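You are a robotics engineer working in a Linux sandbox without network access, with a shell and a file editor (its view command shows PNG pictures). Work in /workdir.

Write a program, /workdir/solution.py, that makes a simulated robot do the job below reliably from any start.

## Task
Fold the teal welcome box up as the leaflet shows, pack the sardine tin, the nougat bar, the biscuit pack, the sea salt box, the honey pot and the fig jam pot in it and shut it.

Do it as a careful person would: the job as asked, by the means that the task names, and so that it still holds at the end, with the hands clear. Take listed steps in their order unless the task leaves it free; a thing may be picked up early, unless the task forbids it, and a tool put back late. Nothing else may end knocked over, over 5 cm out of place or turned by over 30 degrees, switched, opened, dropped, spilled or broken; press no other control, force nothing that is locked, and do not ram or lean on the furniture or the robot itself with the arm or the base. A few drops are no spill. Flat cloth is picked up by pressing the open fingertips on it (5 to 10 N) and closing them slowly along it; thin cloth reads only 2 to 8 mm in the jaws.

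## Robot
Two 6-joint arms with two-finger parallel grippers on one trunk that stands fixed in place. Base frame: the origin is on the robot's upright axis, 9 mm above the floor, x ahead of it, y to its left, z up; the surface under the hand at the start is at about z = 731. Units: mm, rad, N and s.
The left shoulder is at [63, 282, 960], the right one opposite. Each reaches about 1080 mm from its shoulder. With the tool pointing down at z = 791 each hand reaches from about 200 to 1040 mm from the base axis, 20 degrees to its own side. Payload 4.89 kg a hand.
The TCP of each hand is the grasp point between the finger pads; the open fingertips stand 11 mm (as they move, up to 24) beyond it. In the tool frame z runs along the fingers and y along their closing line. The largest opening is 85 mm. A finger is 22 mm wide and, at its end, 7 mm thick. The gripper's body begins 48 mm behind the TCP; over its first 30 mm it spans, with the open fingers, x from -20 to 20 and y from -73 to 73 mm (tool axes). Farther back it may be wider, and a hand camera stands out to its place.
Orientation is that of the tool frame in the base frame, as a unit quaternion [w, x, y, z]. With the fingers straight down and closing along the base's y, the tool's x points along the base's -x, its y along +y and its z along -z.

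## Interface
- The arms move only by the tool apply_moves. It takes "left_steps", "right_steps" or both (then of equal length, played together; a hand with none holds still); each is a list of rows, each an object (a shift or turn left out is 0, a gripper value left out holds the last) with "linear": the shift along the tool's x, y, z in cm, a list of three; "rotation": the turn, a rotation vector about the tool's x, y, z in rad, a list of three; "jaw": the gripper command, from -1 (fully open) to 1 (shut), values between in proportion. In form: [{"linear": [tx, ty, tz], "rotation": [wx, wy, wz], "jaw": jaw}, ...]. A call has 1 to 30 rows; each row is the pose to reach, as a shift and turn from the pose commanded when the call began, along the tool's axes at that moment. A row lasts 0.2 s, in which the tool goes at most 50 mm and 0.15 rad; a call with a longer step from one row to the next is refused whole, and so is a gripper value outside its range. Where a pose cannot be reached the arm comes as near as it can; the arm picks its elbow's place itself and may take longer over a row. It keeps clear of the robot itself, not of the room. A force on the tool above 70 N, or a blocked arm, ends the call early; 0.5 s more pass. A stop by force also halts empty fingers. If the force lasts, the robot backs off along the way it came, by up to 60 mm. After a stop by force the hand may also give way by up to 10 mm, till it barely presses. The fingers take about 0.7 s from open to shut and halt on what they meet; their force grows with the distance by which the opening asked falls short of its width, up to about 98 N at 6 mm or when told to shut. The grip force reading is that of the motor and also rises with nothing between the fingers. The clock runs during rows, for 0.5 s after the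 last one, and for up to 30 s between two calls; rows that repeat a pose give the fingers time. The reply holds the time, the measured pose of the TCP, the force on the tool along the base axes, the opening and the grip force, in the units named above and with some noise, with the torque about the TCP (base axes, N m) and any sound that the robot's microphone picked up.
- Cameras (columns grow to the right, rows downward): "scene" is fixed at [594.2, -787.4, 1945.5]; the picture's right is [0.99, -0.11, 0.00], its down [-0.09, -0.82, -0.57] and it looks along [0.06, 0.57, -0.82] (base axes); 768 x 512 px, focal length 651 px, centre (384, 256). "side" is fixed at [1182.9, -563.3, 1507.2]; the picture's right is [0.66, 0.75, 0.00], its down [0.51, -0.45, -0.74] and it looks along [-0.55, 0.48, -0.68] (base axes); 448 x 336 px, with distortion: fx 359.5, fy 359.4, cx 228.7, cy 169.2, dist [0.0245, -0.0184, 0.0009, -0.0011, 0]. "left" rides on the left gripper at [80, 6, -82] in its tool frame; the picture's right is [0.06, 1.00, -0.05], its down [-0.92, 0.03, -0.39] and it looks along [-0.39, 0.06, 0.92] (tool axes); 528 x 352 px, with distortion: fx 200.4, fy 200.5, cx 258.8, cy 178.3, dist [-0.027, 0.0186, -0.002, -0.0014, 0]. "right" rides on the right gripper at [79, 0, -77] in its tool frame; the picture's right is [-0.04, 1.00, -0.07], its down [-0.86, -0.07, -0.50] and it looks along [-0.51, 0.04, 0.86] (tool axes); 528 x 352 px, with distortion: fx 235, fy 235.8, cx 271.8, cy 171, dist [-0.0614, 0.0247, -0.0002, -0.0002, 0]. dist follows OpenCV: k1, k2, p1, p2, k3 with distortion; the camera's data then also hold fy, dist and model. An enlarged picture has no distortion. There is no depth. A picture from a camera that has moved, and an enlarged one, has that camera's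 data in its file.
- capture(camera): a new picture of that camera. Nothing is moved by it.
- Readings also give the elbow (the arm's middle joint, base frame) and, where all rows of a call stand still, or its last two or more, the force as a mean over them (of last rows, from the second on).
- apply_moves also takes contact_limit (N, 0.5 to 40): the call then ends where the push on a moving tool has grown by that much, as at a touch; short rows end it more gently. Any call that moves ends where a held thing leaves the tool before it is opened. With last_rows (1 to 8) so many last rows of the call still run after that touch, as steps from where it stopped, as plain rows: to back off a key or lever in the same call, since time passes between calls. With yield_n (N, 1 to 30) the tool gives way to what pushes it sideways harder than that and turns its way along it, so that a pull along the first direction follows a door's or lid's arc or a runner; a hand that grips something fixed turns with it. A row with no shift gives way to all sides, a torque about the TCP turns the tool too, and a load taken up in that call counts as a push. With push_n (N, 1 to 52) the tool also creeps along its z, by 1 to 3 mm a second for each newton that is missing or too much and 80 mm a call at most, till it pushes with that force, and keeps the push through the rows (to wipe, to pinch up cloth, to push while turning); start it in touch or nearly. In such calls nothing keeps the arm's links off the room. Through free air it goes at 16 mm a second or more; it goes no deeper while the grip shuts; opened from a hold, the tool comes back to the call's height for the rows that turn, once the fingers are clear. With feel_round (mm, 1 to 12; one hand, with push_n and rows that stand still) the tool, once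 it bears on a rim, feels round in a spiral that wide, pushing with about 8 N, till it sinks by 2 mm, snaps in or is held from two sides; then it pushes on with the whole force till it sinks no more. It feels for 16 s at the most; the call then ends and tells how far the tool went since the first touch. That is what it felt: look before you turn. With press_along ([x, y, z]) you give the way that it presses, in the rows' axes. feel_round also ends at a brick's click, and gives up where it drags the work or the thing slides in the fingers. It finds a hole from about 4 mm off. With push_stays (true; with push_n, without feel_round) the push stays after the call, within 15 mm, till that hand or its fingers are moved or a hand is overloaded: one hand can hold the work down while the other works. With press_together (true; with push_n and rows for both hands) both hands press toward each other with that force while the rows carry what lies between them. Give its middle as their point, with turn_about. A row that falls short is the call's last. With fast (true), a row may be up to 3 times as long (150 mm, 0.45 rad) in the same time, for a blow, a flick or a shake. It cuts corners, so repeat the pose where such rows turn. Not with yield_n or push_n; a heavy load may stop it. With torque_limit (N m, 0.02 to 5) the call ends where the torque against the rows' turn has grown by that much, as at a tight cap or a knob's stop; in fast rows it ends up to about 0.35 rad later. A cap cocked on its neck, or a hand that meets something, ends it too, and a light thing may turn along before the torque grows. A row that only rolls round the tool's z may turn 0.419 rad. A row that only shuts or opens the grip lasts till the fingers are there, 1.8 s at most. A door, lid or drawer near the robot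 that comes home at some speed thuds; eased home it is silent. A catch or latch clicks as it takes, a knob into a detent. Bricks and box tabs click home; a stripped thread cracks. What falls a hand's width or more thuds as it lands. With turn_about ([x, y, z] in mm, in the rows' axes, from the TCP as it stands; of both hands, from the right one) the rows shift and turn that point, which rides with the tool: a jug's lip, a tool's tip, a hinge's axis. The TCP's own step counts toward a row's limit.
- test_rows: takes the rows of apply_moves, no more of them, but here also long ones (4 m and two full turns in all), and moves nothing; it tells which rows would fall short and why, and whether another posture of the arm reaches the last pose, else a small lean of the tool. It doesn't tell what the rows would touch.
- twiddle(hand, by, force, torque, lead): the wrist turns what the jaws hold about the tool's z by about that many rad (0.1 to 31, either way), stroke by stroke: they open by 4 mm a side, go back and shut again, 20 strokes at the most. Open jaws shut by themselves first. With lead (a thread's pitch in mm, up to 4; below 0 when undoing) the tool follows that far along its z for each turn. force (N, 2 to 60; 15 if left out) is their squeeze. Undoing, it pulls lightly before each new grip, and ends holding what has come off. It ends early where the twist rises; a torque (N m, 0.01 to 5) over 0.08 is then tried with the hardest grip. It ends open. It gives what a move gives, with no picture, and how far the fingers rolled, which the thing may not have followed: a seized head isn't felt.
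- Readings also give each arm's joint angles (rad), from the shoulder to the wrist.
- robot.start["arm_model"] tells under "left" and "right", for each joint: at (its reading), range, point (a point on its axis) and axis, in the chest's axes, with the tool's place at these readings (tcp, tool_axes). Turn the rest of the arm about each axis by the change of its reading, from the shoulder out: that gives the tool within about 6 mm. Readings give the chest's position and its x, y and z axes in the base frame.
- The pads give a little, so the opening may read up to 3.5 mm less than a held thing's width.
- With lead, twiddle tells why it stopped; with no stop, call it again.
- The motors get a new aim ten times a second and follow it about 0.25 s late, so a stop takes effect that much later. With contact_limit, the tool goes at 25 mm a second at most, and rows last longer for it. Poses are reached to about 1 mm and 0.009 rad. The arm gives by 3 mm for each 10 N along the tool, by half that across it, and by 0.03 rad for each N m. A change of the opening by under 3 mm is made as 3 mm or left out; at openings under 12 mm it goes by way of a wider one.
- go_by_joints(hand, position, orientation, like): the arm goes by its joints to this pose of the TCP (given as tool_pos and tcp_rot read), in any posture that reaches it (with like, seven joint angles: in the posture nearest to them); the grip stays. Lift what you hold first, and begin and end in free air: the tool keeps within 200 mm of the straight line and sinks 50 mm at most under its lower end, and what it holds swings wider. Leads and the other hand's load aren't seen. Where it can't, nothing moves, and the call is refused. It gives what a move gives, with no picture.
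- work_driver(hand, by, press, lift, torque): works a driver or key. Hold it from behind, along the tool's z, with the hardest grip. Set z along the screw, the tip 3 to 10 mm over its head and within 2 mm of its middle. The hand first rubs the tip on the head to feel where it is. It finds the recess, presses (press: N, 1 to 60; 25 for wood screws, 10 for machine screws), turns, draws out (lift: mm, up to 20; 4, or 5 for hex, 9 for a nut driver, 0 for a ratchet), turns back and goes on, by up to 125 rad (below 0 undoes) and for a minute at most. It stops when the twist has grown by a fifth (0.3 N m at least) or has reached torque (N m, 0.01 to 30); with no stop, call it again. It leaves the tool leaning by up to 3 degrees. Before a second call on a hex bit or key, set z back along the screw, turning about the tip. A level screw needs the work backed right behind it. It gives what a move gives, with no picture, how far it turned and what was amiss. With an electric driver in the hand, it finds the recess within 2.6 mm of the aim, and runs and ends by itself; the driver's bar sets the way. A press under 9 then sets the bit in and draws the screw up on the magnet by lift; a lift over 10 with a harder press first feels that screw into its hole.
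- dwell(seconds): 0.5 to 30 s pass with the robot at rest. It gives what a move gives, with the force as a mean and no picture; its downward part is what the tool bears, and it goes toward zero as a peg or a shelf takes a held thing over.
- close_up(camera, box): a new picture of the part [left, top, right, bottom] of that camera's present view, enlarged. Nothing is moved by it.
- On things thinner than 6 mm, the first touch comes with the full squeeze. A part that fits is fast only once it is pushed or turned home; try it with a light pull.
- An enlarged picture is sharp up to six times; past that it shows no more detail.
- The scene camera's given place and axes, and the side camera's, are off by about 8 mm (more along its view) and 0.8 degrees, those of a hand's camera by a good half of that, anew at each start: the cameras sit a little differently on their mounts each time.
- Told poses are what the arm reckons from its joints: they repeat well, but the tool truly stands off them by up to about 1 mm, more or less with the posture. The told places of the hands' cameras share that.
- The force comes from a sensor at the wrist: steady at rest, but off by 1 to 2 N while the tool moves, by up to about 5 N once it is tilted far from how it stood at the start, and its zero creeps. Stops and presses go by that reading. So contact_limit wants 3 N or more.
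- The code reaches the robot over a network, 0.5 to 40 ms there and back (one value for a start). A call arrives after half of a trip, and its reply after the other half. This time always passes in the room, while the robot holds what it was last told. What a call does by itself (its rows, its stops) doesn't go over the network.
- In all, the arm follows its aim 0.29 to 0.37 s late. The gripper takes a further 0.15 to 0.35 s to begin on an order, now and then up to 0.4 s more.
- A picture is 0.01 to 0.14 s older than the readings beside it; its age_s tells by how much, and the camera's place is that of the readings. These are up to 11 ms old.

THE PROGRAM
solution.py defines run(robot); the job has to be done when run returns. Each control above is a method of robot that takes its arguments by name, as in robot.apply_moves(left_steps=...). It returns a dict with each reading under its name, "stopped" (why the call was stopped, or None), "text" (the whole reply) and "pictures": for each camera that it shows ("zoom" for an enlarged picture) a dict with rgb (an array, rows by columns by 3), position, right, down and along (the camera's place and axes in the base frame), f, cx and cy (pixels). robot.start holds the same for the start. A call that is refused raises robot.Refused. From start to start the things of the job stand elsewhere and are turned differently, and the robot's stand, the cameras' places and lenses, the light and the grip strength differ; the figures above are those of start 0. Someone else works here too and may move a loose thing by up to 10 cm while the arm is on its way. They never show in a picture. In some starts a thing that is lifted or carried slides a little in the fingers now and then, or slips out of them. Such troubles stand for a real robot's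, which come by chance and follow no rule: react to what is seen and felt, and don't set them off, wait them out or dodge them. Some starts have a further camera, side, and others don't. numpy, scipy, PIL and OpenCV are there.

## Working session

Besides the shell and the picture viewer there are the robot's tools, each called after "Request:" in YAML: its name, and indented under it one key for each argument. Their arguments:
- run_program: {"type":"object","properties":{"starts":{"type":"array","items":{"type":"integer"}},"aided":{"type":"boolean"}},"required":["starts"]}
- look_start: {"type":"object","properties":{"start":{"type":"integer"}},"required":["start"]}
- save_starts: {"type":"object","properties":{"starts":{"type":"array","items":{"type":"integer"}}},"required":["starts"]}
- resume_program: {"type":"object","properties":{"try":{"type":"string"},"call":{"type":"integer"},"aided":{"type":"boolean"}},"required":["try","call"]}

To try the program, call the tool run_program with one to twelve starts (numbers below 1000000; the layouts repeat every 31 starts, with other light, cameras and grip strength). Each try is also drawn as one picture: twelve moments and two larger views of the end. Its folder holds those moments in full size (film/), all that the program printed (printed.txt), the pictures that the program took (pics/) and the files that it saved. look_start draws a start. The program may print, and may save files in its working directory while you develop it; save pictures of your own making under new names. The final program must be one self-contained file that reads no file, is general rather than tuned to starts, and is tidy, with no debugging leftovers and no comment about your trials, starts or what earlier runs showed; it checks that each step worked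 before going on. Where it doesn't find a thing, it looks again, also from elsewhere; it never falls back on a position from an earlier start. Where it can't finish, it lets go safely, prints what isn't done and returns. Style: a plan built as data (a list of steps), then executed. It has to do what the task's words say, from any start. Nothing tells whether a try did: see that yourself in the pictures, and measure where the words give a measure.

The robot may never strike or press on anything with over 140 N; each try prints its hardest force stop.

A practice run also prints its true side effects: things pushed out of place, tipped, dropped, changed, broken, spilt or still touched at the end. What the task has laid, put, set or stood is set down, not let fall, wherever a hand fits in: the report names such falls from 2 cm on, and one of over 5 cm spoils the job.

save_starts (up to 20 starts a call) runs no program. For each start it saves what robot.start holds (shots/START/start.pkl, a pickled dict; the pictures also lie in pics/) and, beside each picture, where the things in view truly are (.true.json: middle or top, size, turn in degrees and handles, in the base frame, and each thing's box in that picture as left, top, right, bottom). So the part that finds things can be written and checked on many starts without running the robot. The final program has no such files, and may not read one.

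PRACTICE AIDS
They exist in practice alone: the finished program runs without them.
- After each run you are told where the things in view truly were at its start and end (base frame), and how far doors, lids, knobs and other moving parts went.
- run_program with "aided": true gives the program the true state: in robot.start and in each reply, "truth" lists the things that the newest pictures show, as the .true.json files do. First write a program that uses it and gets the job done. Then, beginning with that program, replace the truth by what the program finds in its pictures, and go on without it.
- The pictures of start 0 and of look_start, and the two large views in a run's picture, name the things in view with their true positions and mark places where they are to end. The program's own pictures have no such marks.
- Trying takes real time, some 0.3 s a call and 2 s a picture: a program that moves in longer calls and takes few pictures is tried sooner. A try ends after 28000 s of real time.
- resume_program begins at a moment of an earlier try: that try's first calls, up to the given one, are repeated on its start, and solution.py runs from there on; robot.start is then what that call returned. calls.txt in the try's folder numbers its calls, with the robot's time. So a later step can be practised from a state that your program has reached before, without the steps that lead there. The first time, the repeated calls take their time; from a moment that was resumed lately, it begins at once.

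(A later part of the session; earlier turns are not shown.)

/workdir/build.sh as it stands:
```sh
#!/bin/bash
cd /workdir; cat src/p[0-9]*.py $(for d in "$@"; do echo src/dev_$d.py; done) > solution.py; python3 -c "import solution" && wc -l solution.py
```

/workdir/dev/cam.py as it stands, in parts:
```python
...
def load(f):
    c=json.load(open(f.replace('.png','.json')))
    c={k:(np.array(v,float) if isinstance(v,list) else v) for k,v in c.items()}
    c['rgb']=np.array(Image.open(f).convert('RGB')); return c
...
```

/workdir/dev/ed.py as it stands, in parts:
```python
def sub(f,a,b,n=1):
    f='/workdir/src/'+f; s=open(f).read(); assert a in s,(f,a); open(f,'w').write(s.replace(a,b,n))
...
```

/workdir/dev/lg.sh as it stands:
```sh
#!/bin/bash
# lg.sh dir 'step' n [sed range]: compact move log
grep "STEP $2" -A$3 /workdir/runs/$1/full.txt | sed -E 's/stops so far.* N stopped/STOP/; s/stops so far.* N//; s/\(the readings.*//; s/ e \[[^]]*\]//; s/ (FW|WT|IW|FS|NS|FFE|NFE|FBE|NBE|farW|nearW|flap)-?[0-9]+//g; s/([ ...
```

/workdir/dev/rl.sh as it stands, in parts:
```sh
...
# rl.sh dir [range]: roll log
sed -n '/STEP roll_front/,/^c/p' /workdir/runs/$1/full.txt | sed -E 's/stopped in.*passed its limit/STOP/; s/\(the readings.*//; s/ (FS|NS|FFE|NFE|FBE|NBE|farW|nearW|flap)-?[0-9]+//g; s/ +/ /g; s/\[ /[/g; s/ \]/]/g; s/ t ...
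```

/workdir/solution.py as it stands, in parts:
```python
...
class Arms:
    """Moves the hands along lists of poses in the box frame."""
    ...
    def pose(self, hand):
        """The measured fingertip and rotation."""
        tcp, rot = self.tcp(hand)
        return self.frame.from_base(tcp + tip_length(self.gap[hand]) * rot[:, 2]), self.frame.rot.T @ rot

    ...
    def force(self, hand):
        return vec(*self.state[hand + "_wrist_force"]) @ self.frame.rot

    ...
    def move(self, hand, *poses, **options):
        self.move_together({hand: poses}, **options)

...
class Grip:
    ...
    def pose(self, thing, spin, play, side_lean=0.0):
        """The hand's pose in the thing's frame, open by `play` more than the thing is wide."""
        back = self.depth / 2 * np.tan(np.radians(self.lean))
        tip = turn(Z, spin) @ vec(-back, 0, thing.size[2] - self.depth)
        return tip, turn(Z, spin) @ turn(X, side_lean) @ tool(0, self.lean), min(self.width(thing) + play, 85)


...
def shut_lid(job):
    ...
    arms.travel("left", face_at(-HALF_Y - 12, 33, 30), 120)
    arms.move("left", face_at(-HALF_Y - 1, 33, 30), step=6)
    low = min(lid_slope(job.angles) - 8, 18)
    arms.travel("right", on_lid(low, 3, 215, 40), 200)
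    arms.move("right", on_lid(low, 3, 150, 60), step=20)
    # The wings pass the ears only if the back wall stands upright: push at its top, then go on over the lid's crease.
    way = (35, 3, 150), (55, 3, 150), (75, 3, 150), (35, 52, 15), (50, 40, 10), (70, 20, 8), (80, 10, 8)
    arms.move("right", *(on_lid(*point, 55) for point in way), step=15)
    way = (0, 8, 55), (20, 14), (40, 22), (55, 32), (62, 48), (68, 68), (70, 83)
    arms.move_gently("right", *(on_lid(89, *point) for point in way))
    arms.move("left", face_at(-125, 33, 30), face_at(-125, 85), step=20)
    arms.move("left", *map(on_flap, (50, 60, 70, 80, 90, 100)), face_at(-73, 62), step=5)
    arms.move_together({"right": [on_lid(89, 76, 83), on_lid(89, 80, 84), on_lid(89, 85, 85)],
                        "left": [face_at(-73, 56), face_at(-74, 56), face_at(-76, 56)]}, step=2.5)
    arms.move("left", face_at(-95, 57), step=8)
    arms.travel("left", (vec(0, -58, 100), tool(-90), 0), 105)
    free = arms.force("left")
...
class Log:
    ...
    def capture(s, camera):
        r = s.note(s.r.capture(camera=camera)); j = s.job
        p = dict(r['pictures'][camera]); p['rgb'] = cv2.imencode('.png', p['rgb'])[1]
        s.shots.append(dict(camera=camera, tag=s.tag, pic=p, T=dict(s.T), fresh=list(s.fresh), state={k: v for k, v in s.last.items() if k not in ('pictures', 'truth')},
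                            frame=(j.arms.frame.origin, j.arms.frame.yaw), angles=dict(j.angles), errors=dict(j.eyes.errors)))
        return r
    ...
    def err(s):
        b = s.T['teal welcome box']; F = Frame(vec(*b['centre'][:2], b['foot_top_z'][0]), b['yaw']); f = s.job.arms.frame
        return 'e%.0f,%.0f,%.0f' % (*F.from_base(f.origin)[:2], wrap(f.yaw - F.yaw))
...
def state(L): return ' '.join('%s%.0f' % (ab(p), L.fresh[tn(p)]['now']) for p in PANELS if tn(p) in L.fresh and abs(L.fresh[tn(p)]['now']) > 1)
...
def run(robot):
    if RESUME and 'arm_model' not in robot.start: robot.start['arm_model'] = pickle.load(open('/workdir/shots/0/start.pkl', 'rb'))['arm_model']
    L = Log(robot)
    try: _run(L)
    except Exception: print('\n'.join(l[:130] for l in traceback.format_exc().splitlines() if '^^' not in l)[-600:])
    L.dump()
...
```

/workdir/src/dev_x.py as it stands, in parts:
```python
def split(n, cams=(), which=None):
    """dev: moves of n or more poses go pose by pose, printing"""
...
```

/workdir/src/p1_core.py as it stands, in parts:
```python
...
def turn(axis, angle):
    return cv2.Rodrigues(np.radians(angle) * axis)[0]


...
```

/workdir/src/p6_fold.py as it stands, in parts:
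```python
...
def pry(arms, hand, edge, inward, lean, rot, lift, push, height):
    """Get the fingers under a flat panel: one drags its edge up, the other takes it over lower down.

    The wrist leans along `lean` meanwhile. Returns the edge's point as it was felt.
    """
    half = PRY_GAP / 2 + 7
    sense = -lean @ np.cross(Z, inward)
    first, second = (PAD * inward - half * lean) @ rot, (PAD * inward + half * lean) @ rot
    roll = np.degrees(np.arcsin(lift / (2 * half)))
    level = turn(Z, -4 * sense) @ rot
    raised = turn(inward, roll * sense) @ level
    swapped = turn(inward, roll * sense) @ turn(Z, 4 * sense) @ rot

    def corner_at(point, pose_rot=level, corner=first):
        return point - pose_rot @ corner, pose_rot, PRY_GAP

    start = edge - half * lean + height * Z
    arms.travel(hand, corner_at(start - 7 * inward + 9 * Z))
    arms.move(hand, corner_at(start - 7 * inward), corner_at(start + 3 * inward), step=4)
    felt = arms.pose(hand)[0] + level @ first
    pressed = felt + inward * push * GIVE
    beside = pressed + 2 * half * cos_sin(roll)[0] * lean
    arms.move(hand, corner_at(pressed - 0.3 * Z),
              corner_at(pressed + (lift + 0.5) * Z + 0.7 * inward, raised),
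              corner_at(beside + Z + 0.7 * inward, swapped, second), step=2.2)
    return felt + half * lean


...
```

View /workdir/runs/068_start57/film.png

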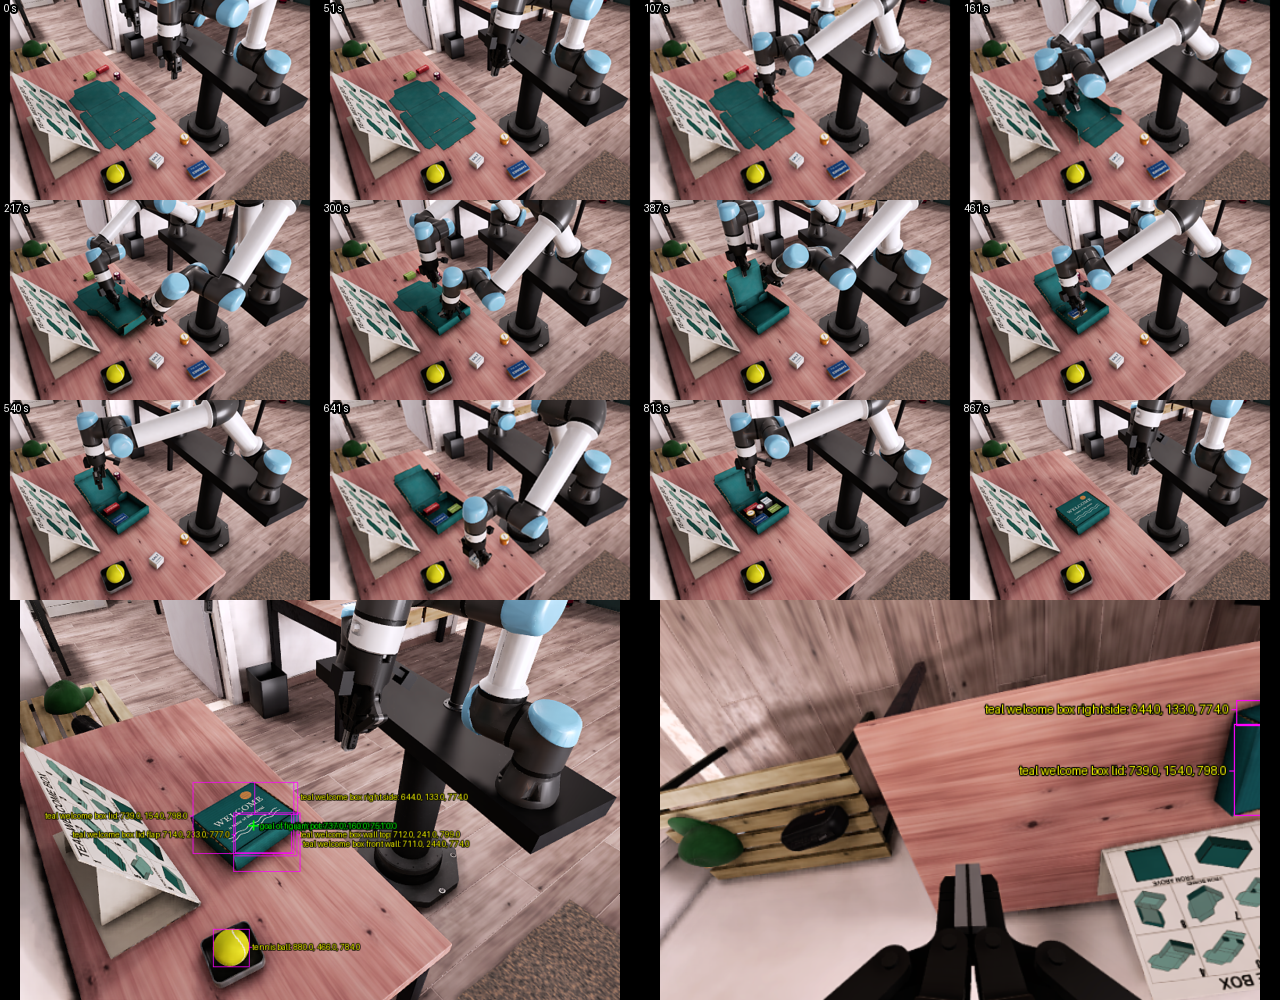

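```bash
cd /workdir; cat dev/rl.sh; grep "STEP roll_front" -A45 runs/068_start57/full.txt | sed -n '18,40p' | sed -E 's/ e \[[^]]*\]//; s/ (FS|NS|FFE|NFE|FBE|NBE|farW|nearW|flap)-?[0-9]+//g; s/ +/ /g' | cut -c1-170; dev/lg.sh 068_start51 shut_lid 34
```

```text
#!/bin/bash
# rl.sh dir [range]: roll log
sed -n '/STEP roll_front/,/^c/p' /workdir/runs/$1/full.txt | sed -E 's/stopped in.*passed its limit/STOP/; s/\(the readings.*//; s/ (FS|NS|FFE|NFE|FBE|NBE|farW|nearW|flap)-?[0-9]+//g; s/ +/ /g; s/\[ /[/g; s/ \]/]/g; s/ t[0-9]+//; s/\[-?[0-9.]+ /[/g; s/([0-9])\.[0-9]?([] ])/\1\2/g' | cut -c1-110 | sed -n "${2:-2,\$}p"
 c128 t245 l [ -0.2 -78.3 4.2] F [0.6 5.6 0.6] w19.2/14 FW89 WT79 IW89
 c129 t246 l [ -0.1 -80. 4. ] F [0.1 6.5 1.2] w16.1/21 FW89 WT74 IW98
 c130 t247 l [ 0.1 -83.4 4.4] F [0.6 5.9 1.1] w9.3/58 FW90 WT71 IW109
 c131 t248 l [ 0.2 -83.7 4.3] F [ 0.5 0.4 -0.4] w18.9/0 FW90 WT78 IW101
 c132 t250 l [ -0.3 -83.4 4.2] F [-1.3 7.3 -0.5] w9.3/53 FW90 WT79 IW102
 c133 t251 l [ -0. -83.6 4.3] F [ 0.3 0.3 -0.6] w18.9/0 FW90 WT79 IW100
 c134 t253 l [ -0.4 -76.5 59.9] F [0.8 0.2 0. ] w0.0/63 FW90 WT80 IW99
 c135 t255 l [ 0.3 -76.5 52. ] F [ 3. 0.6 12.7] w0.0/62 FW90 WT83 IW96 heard: click, click
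 c136 t256 l [ 0.4 -76.4 89.6] F [ 0.2 0.1 -1.1] w0.0/62 FW89 WT83 IW96
c110 t256 roll_front | FW89 WT83 IW96 e-0,-0,0
STEP fold_ear far back ear after call 137
 c138 t258 r [ 3.2 48.7 73.1] F [ 0.6 0.1 -0.8] w0.0/57 FW89 WT83 IW96
 c139 t260 r [-31. 170.4 151.1] F [ 0.4 -0.2 0.3] w26.0/0 FW89 WT83 IW96
 c140 t264 l [ 0.6 -50.9 69.7] F [ 0. 0.4 -0.2] w0.0/62 FW89 WT83 IW96
 c142 t266 l [ 0.2 -39.4 16.7] F [0. 0.7 0. ] w0.0/63 FW89 WT83 IW96
 c143 t268 l [ -0.1 -39.7 6.4] F [ 3.8 0.5 12.7] w0.0/68 FW89 WT83 IW96
 c144 t269 l [ -0.2 -39.7 5.8] F [13. -4.1 49.1] w0.0/68 FW89 WT83 IW96
 c145 t271 l [ -0.3 -39.7 6. ] F [ 4.9 3. 50.8] w0.0/67 FW89 WT83 IW96
 c146 t272 l [ -0.2 -39.7 5.9] F [ 1.2 -0.5 50.7] w0.0/67 FW89 WT83 IW96
 c148 t276 r [-141.1 90.8 31.1] F [ 1. -0.4 0. ] w0.0/62 FW89 WT83 IW96
 c150 t285 r [-72.7 118.4 30.2] F [ 0.7 -1. 0.1] w0.0/62 FW90 WT83 IW96
 c151 t287 r [-104.4 99.8 104.1] F [0.6 0.2 0.1] w0.0/62 FW90 WT83 IW96
c137 t287 far back ear FBE~88/86 | FW90 WT83 IW96 e-1,1,0
STEP shut_lid after call 439
 c440 r [302 442 350] F [-1 0 0] w0.0/67 BW23
 c441 l [-30 -90 170] F [-1 0 0] w0.0/61
 c443 l [0 -108 27] F [-1 1 1] w0.0/61
 c444 l [-0 -96 27] F [-1 -0 1] w0.0/62
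 c445 r [-1 339 81] F [-1 0 -0] w0.0/67 lid7
 c446 r [-0 275 55] F [-2 0 -1] w0.0/66 lid7
 c447 r [-0 101 49] F [-2 3 -1] w0.0/66 BW78 lid10
 c448 r [-1 70 77] F [-1 1 0] w0.0/66 BW90 lid32 stopped in row 14 (right hand): the force on the tool changed by as much as was a
 c449 r [299 446 351] F [-1 -0 0] w0.0/66
 c450 l [-31 -94 169] F [-1 -0 0] w0.0/61
 c452 l [0 -108 27] F [-2 0 1] w0.0/61
 c453 l [-0 -96 27] F [-2 0 0] w0.0/61
 c454 r [-1 341 79] F [-1 0 0] w0.0/66 lid17
 c455 r [0 274 55] F [-1 0 -0] w0.0/66 lid17
 c456 r [0 101 49] F [-1 2 -1] w0.0/66 BW78 lid20
 c457 r [0 4 86] F [-0 1 0] w0.0/66 BW90 lid68
 c458 l [-0 -136 84] F [-1 -0 -0] w0.0/61 BW90 lid68
 c459 l [-0 -84 61] F [-1 -1 0] w0.0/73 BW88 lid71
 c460 r [-0 -3 68] F [-0 3 5] w0.0/66 BW90 lid81
 c460 l [0 -87 54] F [-0 -2 0] w0.0/73 BW90 lid81
 c461 l [-0 -105 55] F [-0 0 0] w0.0/61 BW90 lid83
 c462 l [1 -57 100] F [-1 0 0] w0.0/61 BW88 lid85
 c463 l [0 -58 73] F [-0 -0 0] w0.0/61 BW88 lid85
 c464 l [-0 -57 66] F [-0 0 1] w0.0/68 BW88 lid87
 c465 l [-0 -58 58] F [-0 -0 1] w0.0/72 BW87 lid90
 c466 l [-0 -58 52] F [-0 -0 1] w0.0/73 BW87 lid92
 c467 r [0 85 134] F [-0 0 -0] w0.0/66 lid92
 c468 r [293 454 351] F [-1 -0 1] w0.0/66 lid92
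 c469 l [59 -110 150] F [-1 0 0] w85.3/0 lid92
c439 shut_lid lid=98/92 flap=90/87 | lid92 e-2,1,0
STEP push_back after call 471
c471 push_back | lid92 e-2,1,0
 c473 l [74 -313 349] F [-1 0 0] w0.0/58
 c473 r [292 455 350] F [-1 0 0] w0.0/66
```

```bash
cd /workdir; grep "STEP shut_lid" -A18 runs/068_start51/full.txt | sed -E 's/stopped in.*//; s/ +/ /g' | cut -c1-190; grep '^c' runs/068_start51/full.txt | cut -c1-150 | sed -n 8,16p; ls runs/068_start51/film
```

```text
STEP shut_lid after call 439
 c440 t779 r [302.5 442.3 350. ] e [-0.3 -0.9 0. ] F [-1.4 0.3 0.4] w0.0/67 FW90 WT81 IW98 BW23 FS89 FBE85 NS89 NBE85
 c441 t781 l [-30.8 -90.2 170.1] e [-0.8 -0.2 0.1] F [-1. 0.3 0.6] w0.0/61 FW90 WT81 IW98 FS89 FFE90 FBE85 NS89 NBE85
 c443 t786 l [ 0.9 -108. 27.7] e [ 0.9 -0. 0.2] F [-1.8 1. 1.5] w0.0/61 FW90 WT81 IW98 FS89 FFE90 FBE85 NS89 NBE85
 c444 t787 l [ -0.2 -96.7 27.1] e [-0.2 0.3 -0.4] F [-1.9 -0.3 1.4] w0.0/62 FW90 WT81 IW98 FS89 FFE90 FBE85 NS89 NBE85
 c445 t790 r [ -1.5 339.7 81.4] e [-1.5 -0.5 1.7] F [-1.2 0.3 -0.4] w0.0/67 FW90 WT81 IW98 lid7 flap58 FS89 FFE90 NS89
 c446 t792 r [ -0.1 275. 55. ] e [-0.1 0.1 -0.2] F [-2. 0.5 -1.8] w0.0/66 FW90 WT81 IW98 lid7 flap58 FFE90 farW86 nearW86
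 c447 t798 r [ -0.3 101.1 49.8] e [-0.3 0.6 -0.5] F [-2.8 3.1 -1.8] w0.0/66 FW90 WT81 IW98 BW78 lid10 FFE90 FBE89 NBE89
 c448 t802 r [-1.9 70.1 77.1] e [-1.9 65.1 -9.8] F [-1.7 1.2 0.7] w0.0/66 FW90 WT81 IW98 BW90 lid32 FFE90 FBE90 NBE90 
 c449 t806 r [299.9 446.9 351.2] e [ 0.4 -0.8 1.2] F [-1.3 -0.2 0.4] w0.0/66 FW90 WT81 IW98 FS89 FFE90 FBE86 NS89 NBE85
 c450 t810 l [-31.2 -94.4 169.2] e [-1.2 -4.4 -0.8] F [-1. -0.1 0.2] w0.0/61 FW90 WT81 IW98 FS89 FFE90 FBE86 NS89 NBE85
 c452 t815 l [ 0.1 -108.9 27.9] e [ 0.1 -0.9 0.4] F [-2.1 0.6 1.4] w0.0/61 FW90 WT81 IW98 FS89 FFE90 FBE86 NS89 NBE85
 c453 t816 l [ -0.1 -96.7 27.4] e [-0.1 0.3 -0.1] F [-2.2 0.1 0.9] w0.0/61 FW90 WT81 IW98 FS89 FFE90 FBE86 NS89 NBE85
 c454 t820 r [ -1.1 341.8 79.4] e [-1.1 1.6 -0.3] F [-1.1 0.2 0.5] w0.0/66 FW90 WT81 IW98 lid17 flap58 FS89 FFE90 NS89
 c455 t821 r [ 0.2 274.9 55.3] e [0.2 0. 0.1] F [-1.8 0.9 -0.9] w0.0/66 FW90 WT81 IW98 lid17 flap58 FS89 FFE90 NS89
 c456 t827 r [ 0.1 101.1 49.6] e [ 0.1 0.5 -0.7] F [-1.6 2.7 -1.8] w0.0/66 FW90 WT81 IW98 BW78 lid20 FFE90 FBE89 NBE89
 c457 t833 r [ 0.5 4.9 86.3] e [ 0.5 -0.1 -0.6] F [-0.5 1.8 0.7] w0.0/66 FW90 WT81 IW98 BW90 lid68 flap58 FFE90 farW87
 c458 t835 l [ -0.2 -136. 84.3] e [-0.2 -0.1 0.4] F [-1. -0.5 -0.3] w0.0/61 FW90 WT81 IW98 BW90 lid68 flap58 farW87 nearW87
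 c459 t839 l [ -0.1 -84. 61.1] e [-0.1 -0. 0.2] F [-1.6 -1.9 0.7] w0.0/73 FW90 WT81 IW98 BW88 lid71 flap99 FFE90 farW87
c100 t218 raise_front  FW=43/41 WT=46/39 | FW41 WT39 IW3 FS87 FBE-27 NS87 NBE-31 e-0,-1,-0
c111 t259 roll_front   | FW90 WT81 IW98 FS89 FFE90 NS89 NFE90 e-0,0,-0
c138 t288 far back ear FBE~86/85 | FW90 WT81 IW98 FS89 FFE90 FBE85 NS89 NFE90 e-1,1,0
c153 t301 near back ear NBE=86/85 | FW90 WT81 IW98 FS89 FFE90 NS89 NFE90 NBE85 e-1,1,0
c159 t323 raise_back  BW=13/? lid=21/? | FW90 WT81 IW98 flap1 FS89 FFE90 NS89 NFE90 e-0,1,0
c167 t349 take_lid   | FW90 WT81 IW98 lid20 FFE90 NS89 NFE90 e0,-5,0
c181 t368 far wing farW=84/86 | BW68 lid21 FS89 farW86 NBE88 e1,-6,0
c189 t387 near wing nearW~90/86 | WT81 IW98 BW70 lid20 farW86 NS89 nearW86 e2,-8,0
c197 t416 fold_flap  BW=28/? lid=5/? flap=56/58 | FW90 WT81 IW98 flap58 FS89 FFE90 NS89 NFE90 e0,1,0
00_0s.png
01_52s.png
02_98s.png
03_147s.png
04_214s.png
05_301s.png
06_408s.png
07_470s.png
08_556s.png
09_674s.png
10_777s.png
11_861s.png
```

```bash
cd /workdir; cat > dev/moved.py <<'E'
import sys,pickle,numpy as np
N=["sardine tin","nougat bar","biscuit pack","sea salt box","honey pot","fig jam pot","teal welcome box"]
for d in sys.argv[1:]:
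    S=pickle.load(open(d+'/log.pkl','rb'))['shots']; out=[]
    for n in N:
        prev=None
        for i,s in enumerate(S):
            if n in s['fresh']:
                c=np.array(s['T'][n]['centre'])
                if prev is not None:
                    m=np.linalg.norm(c-prev)
                    if (15 if 'teal' in n else 4)<m<130 and abs(c[2]-prev[2])<2 and not s['tag'].startswith(('draw_c','push_b')): out.append('%s %.0f@%s'%(n[:6],m,s['tag'][:12]))
                prev=c
    print(d[5:],'; '.join(out))
E
python3 dev/moved.py runs/066_* runs/067_* runs/068_* | cut -c1-200
```

```text
066_start0 sardin 13@pack sardine; sardin 5@shut_lid ; nougat 61@pack nougat ; nougat 13@shut_lid ; biscui 6@shut_lid ; sea sa 5@shut_lid ; honey  11@shut_lid ; fig ja 7@shut_lid 
066_start16 nougat 65@pack nougat ; biscui 32@make_room 
066_start19 sardin 5@shut_lid ; nougat 5@shut_lid ; biscui 5@shut_lid ; sea sa 5@shut_lid ; honey  5@shut_lid ; fig ja 6@shut_lid 
066_start22 biscui 4@shut_lid 
066_start24 nougat 87@make_room ; nougat 30@make_room ; biscui 32@make_room 
066_start29 nougat 4@shut_lid ; biscui 34@make_room ; sea sa 4@shut_lid ; honey  4@shut_lid 
066_start5 
066_start8 biscui 48@make_room ; biscui 4@shut_lid ; honey  6@pack honey p
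067_start24 nougat 15@make_room ; biscui 33@make_room ; biscui 5@shut_lid ; sea sa 5@shut_lid 
067_start33 biscui 4@shut_lid ; fig ja 82@pack fig jam
067_start34 sardin 4@shut_lid ; honey  5@shut_lid ; fig ja 5@shut_lid 
067_start35 
067_start37 biscui 34@make_room 
067_start38 sardin 45@make_room 
067_start39 sardin 5@shut_lid ; nougat 5@shut_lid ; biscui 5@shut_lid ; sea sa 5@shut_lid 
067_start40 sardin 5@shut_lid ; nougat 4@shut_lid ; biscui 4@shut_lid ; sea sa 89@pack sea sal; sea sa 4@shut_lid ; honey  4@shut_lid ; fig ja 5@shut_lid 
067_start42 sardin 4@shut_lid ; nougat 4@shut_lid ; sea sa 4@shut_lid ; honey  4@shut_lid ; fig ja 4@shut_lid 
067_start43 
067_start44 sardin 75@pack sardine
067_start45 
068_start35 sardin 4@shut_lid ; nougat 4@shut_lid ; biscui 59@pack biscuit; biscui 4@shut_lid ; sea sa 4@shut_lid ; honey  5@shut_lid ; fig ja 5@shut_lid 
068_start37 sardin 59@pack sardine; sardin 19@pack sardine; biscui 34@make_room 
068_start38 sardin 44@make_room 
068_start46 biscui 30@make_room 
068_start48 sardin 5@shut_lid ; nougat 12@shut_lid ; biscui 4@shut_lid ; sea sa 6@shut_lid ; honey  7@shut_lid ; fig ja 6@shut_lid 
068_start49 
068_start5 nougat 4@shut_lid ; biscui 5@shut_lid ; sea sa 4@shut_lid ; honey  4@shut_lid ; fig ja 4@shut_lid 
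068_start51 sardin 12@shut_lid ; nougat 19@shut_lid ; biscui 6@shut_lid ; sea sa 7@shut_lid ; honey  20@shut_lid ; fig ja 10@shut_lid 
068_start52 
068_start54 nougat 4@shut_lid ; biscui 42@pack biscuit; biscui 4@shut_lid ; sea sa 4@shut_lid ; honey  4@shut_lid ; fig ja 47@make_room ; fig ja 4@shut_lid 
068_start56 sardin 30@make_room ; nougat 65@pack nougat ; nougat 18@pack nougat ; nougat 5@shut_lid ; biscui 4@shut_lid ; honey  4@shut_lid ; fig ja 5@shut_lid 
068_start57 sardin 4@shut_lid ; nougat 5@shut_lid ; sea sa 4@shut_lid ; honey  4@shut_lid ; fig ja 5@shut_lid 
```

```bash
cd /workdir; cat dev/res.sh; cat src/dev_x.py; cat dev/ed.py
```

```text
#!/bin/bash
# res.sh 'step' nsteps dir... : dev build that resumes at this step in any of these tries
cd /workdir; ./build.sh log b $X >/dev/null; st=$1; n=$2; shift 2; T=""
for d in "$@"; do c=$(grep -m1 "STEP $st" runs/$d/full.txt | awk '{print $NF}'); T="$T('$d',$c),"; echo -n "$d $c; "; done; echo "TABLE=[$T]; STEPS=$n" >> solution.py

def split(n, cams=(), which=None):
    """dev: moves of n or more poses go pose by pose, printing"""
    def move(s, hand, *poses, **k):
        if len(poses) < n: return s.move_together({hand: poses}, **k)
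        for p in poses:
            try: s.move_together({hand: [p]}, **k)
            finally:
                T = {}
                for c in cams: s.robot.capture(c); T.update(s.robot.fresh)
                if cams: s.robot.fresh = T
                if s.pose(hand)[0][2] < 27: print(*s.pose(hand)[0].round().astype(int)[1:], 'F', *s.force(hand).round().astype(int)[1:], 'w%.1f/%.0f' % (s.width(hand), s.state[hand + '_grasp_force']), ' '.join(a for a in state(s.robot).split() if not which or a.startswith(which)), s.robot.err(), s.clicks or '')
    Arms.move = move

def sub(f,a,b,n=1):
    f='/workdir/src/'+f; s=open(f).read(); assert a in s,(f,a); open(f,'w').write(s.replace(a,b,n))
def between(f,a,b,new):
    f='/workdir/src/'+f; s=open(f).read(); i=s.index(a); j=s.index(b,i) if b else len(s); open(f,'w').write(s[:i]+new+s[j:])
```

```bash
cd /workdir; dev/res.sh shut_lid 1 068_start51; cat >> solution.py <<'E'
def move_gently(s, hand, *poses):
    prev=(*s.pose(hand),0); k=0
    for p in poses:
        n=max(1,int(np.linalg.norm(p[0]-prev[0])/3))
        for a in np.linspace(0,1,n+1)[1:]:
            s.move(hand,(prev[0]+(p[0]-prev[0])*a,p[1],0)); k+=1
            F=s.force(hand); st=''
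            if np.linalg.norm(F)>5 or k%4==0:
                s.robot.capture('left'); T=dict(s.robot.fresh); s.robot.capture('scene'); s.robot.fresh.update(T); st=' '.join(a for a in state(s.robot).split() if a.startswith(('BW','lid','far','near','FS','NS','FBE')))+' '+s.robot.err()
                print(k,*s.pose(hand)[0].round().astype(int)[1:],'F',*F.round().astype(int),'L',*s.force('left').round().astype(int)[1:],st)
            if np.linalg.norm(F)>30: raise SystemError
        prev=p
    raise SystemError
Arms.move_gently=move_gently
E
```

```text
068_start51 439; 
```

Request:
resume_program:
  try: "068_start51"
  call: 439
  aided: true

```text
start 51: the program ran to its end; ended at 825 s after 75 calls; force stops 0; side effects: welcome box front is still touched; welcome box lid is still touched; picture: runs/069_start51/film.png
truly, at the start (base frame, mm): teal welcome box middle [779.0, 130.0, 741.0], turned -166.0 degrees; sardine tin middle [790.0, 516.0, 750.0], turned -79.0 degrees; teal welcome box inside top [779.0, 129.0, 742.0], turned -166.0 degrees; nougat bar middle [793.0, -280.0, 751.0], turned 115.0 degrees; biscuit pack middle [639.0, 468.0, 754.0], turned 64.0 degrees; sea salt box middle [968.0, -224.0, 755.0], turned -113.0 degrees; honey pot middle [1062.0, -92.0, 758.0], turned 160.0 degrees; fig jam pot middle [769.0, 602.0, 758.0], turned 131.0 degrees; teal welcome box right lid wing middle [725.0, -110.0, 741.0], turned to 0.0 degrees (shut 90.0, open 0.0); teal welcome box right back ear middle [689.0, -6.0, 741.0], turned to 0.0 degrees (shut 90.0, open 0.0); teal welcome box lid middle [832.0, -80.0, 741.0], turned to 0.0 degrees (shut 90.0, open 0.0); teal welcome box lid flap middle [856.0, -179.0, 741.0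], turned to 0.0 degrees (shut 90.0, open 0.0); teal welcome box right side middle [662.0, 101.0, 741.0], turned to 0.0 degrees (shut 90.0, open 0.0); teal welcome box inner wall middle [739.0, 292.0, 741.0], turned to -0.0 degrees (shut 90.0, open 0.0); teal welcome box back wall middle [806.0, 22.0, 741.0], turned to -0.0 degrees (shut 90.0, open 0.0); teal welcome box wall top middle [745.0, 265.0, 741.0], turned to -0.0 degrees (shut 90.0, open 0.0)
truly, at the end (base frame, mm): teal welcome box middle [755.0, 116.0, 741.0], turned -163.0 degrees; sardine tin middle [783.0, 162.0, 753.0], turned 17.0 degrees; teal welcome box inside top [755.0, 114.0, 742.0], turned -163.0 degrees; nougat bar middle [797.0, 68.0, 754.0], turned -161.0 degrees; sea salt box middle [713.0, 64.0, 758.0], turned -73.0 degrees; honey pot middle [813.0, 115.0, 761.0], turned -153.0 degrees; fig jam pot middle [757.0, 100.0, 761.0], turned 104.0 degrees; teal welcome box lid middle [758.0, 105.0, 822.0], turned to 66.2 degrees (shut 90.0, open 0.0); teal welcome box wall top middle [731.0, 195.0, 790.0], turned to 80.7 degrees (shut 90.0, open 0.0); teal welcome box front wall middle [729.0, 198.0, 765.0], turned to 90.5 degrees (shut 90.0, open 0.0); teal welcome box inner wall middle [732.0, 192.0, 767.0], turned to 98.3 degrees (shut 90.0, open 0.0); teal welcome box lid flap middle [731.0, 193.0, 843.0], turned to 57.9 degrees (shut 90.0, open 0.0); teal welcome box left front ear middle [795.0, 215.0, 766.0], turned to 90.0 degrees (shut 90.0, open 0.0); teal welcome box back wall middle [780.0, 33.0, 765.0], turned to 90.5 degrees (shut 90.0, open 0.0); teal welcome box left lid wing middle [844.0, 142.0, 806.0], turned to 87.4 degrees (shut 90.0, open 0.0); teal welcome box right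 lid wing middle [666.0, 88.0, 806.0], turned to 87.4 degrees (shut 90.0, open 0.0)
truly, parts that move: teal welcome box right lid wing turns from 90 (shut) to 0 (open) degrees: 0 at the start, 0 to 101.3 on the way, 87.4 at the end; teal welcome box right back ear turns from 90 (shut) to 0 (open) degrees: 0 at the start, -59.8 to 115.9 on the way, 89.5 at the end; teal welcome box lid turns from 90 (shut) to 0 (open) degrees: 0 at the start, -1 to 66.2 on the way, 66.2 at the end; teal welcome box lid flap turns from 90 (shut) to 0 (open) degrees: 0 at the start, -1.4 to 116.8 on the way, 57.9 at the end; teal welcome box right side turns from 90 (shut) to 0 (open) degrees: 0 at the start, 0 to 156.1 on the way, 89.3 at the end; teal welcome box inner wall turns from 90 (shut) to 0 (open) degrees: -0 at the start, -0 to 109.6 on the way, 98.3 at the end; teal welcome box back wall turns from 90 (shut) to 0 (open) degrees: -0 at the start, -0.3 to 90.8 on the way, 90.5 at the end; teal welcome box wall top turns from 90 (shut) to 0 (open) degrees: -0 at the start, -0 to 98.6 on the way, 80.7 at the end
4 89 60 F -2 2 -1 L -2 2 BW89 lid11 FBE90 e-2,0,-0
6 86 63 F -1 6 -2 L -3 1 BW90 lid15 FBE90 e-2,0,-0
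7 83 66 F -2 7 -2 L -5 2 BW91 lid17 FBE90 e-2,1,-0
8 81 68 F -2 9 -2 L -7 1 BW91 lid19 FBE91 e-2,1,-0
9 79 70 F -1 11 -1 L -8 2 BW91 lid23 FBE94 e-2,2,-0
10 76 72 F -2 13 0 L -10 1 BW91 lid27 FBE94 e-2,2,-0
11 74 73 F -1 15 0 L -12 1 BW91 lid32 FBE94 e-2,2,-0
12 67 74 F -1 6 0 L -6 2 BW91 lid38 FBE96 e-3,2,-0
14 61 76 F -2 5 0 L -5 2 BW91 lid43 FBE96 e-2,2,-0
15 58 78 F -2 6 0 L -5 2 BW91 lid45 FBE96 e-2,2,-0
16 56 79 F -2 6 0 L -5 2 BW91 lid47 FBE96 e-2,2,-0
17 53 79 F -1 5 0 L -5 2 BW91 lid49 FBE96 e-2,2,-0
19 45 81 F -2 5 1 L -5 2 BW91 lid53 FBE96 e-2,2,-0
20 43 82 F -2 4 1 L -5 2 BW91 lid54 e-2,1,-0
24 30 84 F -2 3 1 L -4 2 BW91 lid60 farW87 e-2,1,-0
28 18 86 F -2 2 1 L -3 2 BW91 lid64 farW87 e-2,1,-0
32 5 88 F -1 2 0 L -3 2 BW90 lid66 farW87 e-2,1,-0
Traceback (most recent call last):
  File "solution.py", line 1998, in run
    try: _run(L)
  File "solution.py", line 1916, in run
    attempt(job, tries, action, arguments)
  File "solution.py", line 1980, in attempt
    try: _attempt(job, tries, action, arguments)
  File "solution.py", line 1889, in attempt
    return action(job, *arguments)
  File "solution.py", line 1806, in shut_lid
    arms.move_gently("right", *(on_lid(89, *point) for point in way))
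  File "solution.py", line 2025, in move_gently
    raise SystemError
SystemError
```

```bash
cd /workdir; sed -i 's/way = (0, 8, 55), (20, 14), (40, 22), (55, 32), (62, 48), (68, 68), (70, 83)/way = (0, 8, 55), (15, 22), (30, 32), (45, 42), (58, 55), (68, 70), (70, 83)/; s/F)>5 or k%4==0/F)>7 or k%3==0/' solution.py; sed -i "s/except Exception: print/except SystemError: pass\n    except Exception: print/" solution.py; grep -n "15, 22" solution.py
```

```text
1805:    way = (0, 8, 55), (15, 22), (30, 32), (45, 42), (58, 55), (68, 70), (70, 83)
```

Request:
resume_program:
  try: "068_start51"
  call: 439
  aided: true

```text
start 51: the program ran to its end; ended at 827 s after 65 calls; force stops 0; side effects: welcome box front is still touched; welcome box lid is still touched; picture: runs/070_start51/film.png
truly, at the start (base frame, mm): teal welcome box middle [779.0, 130.0, 741.0], turned -166.0 degrees; sardine tin middle [790.0, 516.0, 750.0], turned -79.0 degrees; teal welcome box inside top [779.0, 129.0, 742.0], turned -166.0 degrees; nougat bar middle [793.0, -280.0, 751.0], turned 115.0 degrees; biscuit pack middle [639.0, 468.0, 754.0], turned 64.0 degrees; sea salt box middle [968.0, -224.0, 755.0], turned -113.0 degrees; honey pot middle [1062.0, -92.0, 758.0], turned 160.0 degrees; fig jam pot middle [769.0, 602.0, 758.0], turned 131.0 degrees; teal welcome box right lid wing middle [725.0, -110.0, 741.0], turned to 0.0 degrees (shut 90.0, open 0.0); teal welcome box right back ear middle [689.0, -6.0, 741.0], turned to 0.0 degrees (shut 90.0, open 0.0); teal welcome box lid middle [832.0, -80.0, 741.0], turned to 0.0 degrees (shut 90.0, open 0.0); teal welcome box lid flap middle [856.0, -179.0, 741.0], turned to 0.0 degrees (shut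 90.0, open 0.0); teal welcome box right side middle [662.0, 101.0, 741.0], turned to 0.0 degrees (shut 90.0, open 0.0); teal welcome box inner wall middle [739.0, 292.0, 741.0], turned to -0.0 degrees (shut 90.0, open 0.0); teal welcome box back wall middle [806.0, 22.0, 741.0], turned to -0.0 degrees (shut 90.0, open 0.0); teal welcome box wall top middle [745.0, 265.0, 741.0], turned to -0.0 degrees (shut 90.0, open 0.0)
truly, at the end (base frame, mm): teal welcome box middle [755.0, 115.0, 741.0], turned -163.0 degrees; sardine tin middle [783.0, 161.0, 753.0], turned 17.0 degrees; teal welcome box inside top [755.0, 114.0, 742.0], turned -163.0 degrees; nougat bar middle [797.0, 64.0, 754.0], turned -163.0 degrees; biscuit pack middle [698.0, 132.0, 757.0], turned 17.0 degrees; sea salt box middle [713.0, 62.0, 758.0], turned -73.0 degrees; honey pot middle [813.0, 113.0, 761.0], turned -153.0 degrees; fig jam pot middle [757.0, 97.0, 761.0], turned 103.0 degrees; teal welcome box lid middle [758.0, 105.0, 823.0], turned to 65.8 degrees (shut 90.0, open 0.0); teal welcome box wall top middle [730.0, 194.0, 790.0], turned to 80.6 degrees (shut 90.0, open 0.0); teal welcome box front wall middle [729.0, 198.0, 765.0], turned to 90.5 degrees (shut 90.0, open 0.0); teal welcome box inner wall middle [731.0, 191.0, 767.0], turned to 98.4 degrees (shut 90.0, open 0.0); teal welcome box lid flap middle [731.0, 192.0, 844.0], turned to 58.0 degrees (shut 90.0, open 0.0); teal welcome box left lid wing middle [844.0, 142.0, 807.0], turned to 87.4 degrees (shut 90.0, open 0.0); teal welcome box back wall middle [780.0, 33.0, 765.0], turned to 90.5 degrees (shut 90.0, open 0.0); teal welcome box right lid wing middle [666.0, 87.0, 807.0], turned to 87.4 degrees (shut 90.0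, open 0.0)
truly, parts that move: teal welcome box right lid wing turns from 90 (shut) to 0 (open) degrees: 0 at the start, 0 to 87.4 on the way, 87.4 at the end; teal welcome box right back ear turns from 90 (shut) to 0 (open) degrees: 0 at the start, 0 to 90.1 on the way, 90.1 at the end; teal welcome box lid turns from 90 (shut) to 0 (open) degrees: 0 at the start, 0 to 65.8 on the way, 65.8 at the end; teal welcome box lid flap turns from 90 (shut) to 0 (open) degrees: 0 at the start, 0 to 58.2 on the way, 58 at the end; teal welcome box right side turns from 90 (shut) to 0 (open) degrees: 0 at the start, 0 to 89.3 on the way, 89.3 at the end; teal welcome box inner wall turns from 90 (shut) to 0 (open) degrees: -0 at the start, -0 to 98.4 on the way, 98.4 at the end; teal welcome box back wall turns from 90 (shut) to 0 (open) degrees: -0 at the start, -0 to 90.6 on the way, 90.5 at the end; teal welcome box wall top turns from 90 (shut) to 0 (open) degrees: -0 at the start, -0 to 80.6 on the way, 80.6 at the end
3 93 54 F -1 3 -2 L -1 1 BW88 lid11 FBE89 farW86 e-1,-0,-0
6 90 64 F -1 2 -2 L -1 1 BW89 lid11 FBE90 farW86 e-1,-0,-0
9 84 71 F -2 4 -2 L -2 1 BW90 lid16 FBE90 farW86 e-2,0,-0
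12 76 77 F -2 6 -2 L -4 1 BW91 lid24 FBE90 farW86 e-2,0,-0
15 67 81 F -1 5 0 L -4 1 BW90 lid34 FBE90 farW86 e-2,1,-0
18 58 84 F -1 5 0 L -3 1 BW90 lid40 FBE90 farW86 e-2,1,-0
21 48 86 F -2 4 0 L -3 1 BW90 lid48 FBE90 farW86 e-2,1,-0
24 39 88 F -1 3 0 L -3 1 BW90 lid53 FBE90 farW87 e-2,1,-0
27 29 87 F 0 2 1 L -3 1 BW90 lid58 farW87 nearW87 e-2,1,-0
30 19 87 F -2 2 1 L -3 1 BW90 lid63 farW87 nearW87 e-2,1,-0
33 9 89 F -1 2 0 L -2 1 BW90 lid65 farW87 nearW87 e-2,0,-0
```

```bash
cd /workdir; python3 - <<'E'
exec(open('/workdir/dev/ed.py').read())
sub('p6_fold.py','way = (0, 8, 55), (20, 14), (40, 22), (55, 32), (62, 48), (68, 68), (70, 83)','way = (0, 8, 55), (15, 22), (30, 32), (45, 42), (58, 55), (68, 70), (70, 83)')
sub('p6_fold.py','    raised = turn(inward','    rolled = turn(inward')
sub('p6_fold.py','0.7 * inward, raised)','0.7 * inward, rolled)')
E
./build.sh log b
```

```text
2011 solution.py
```

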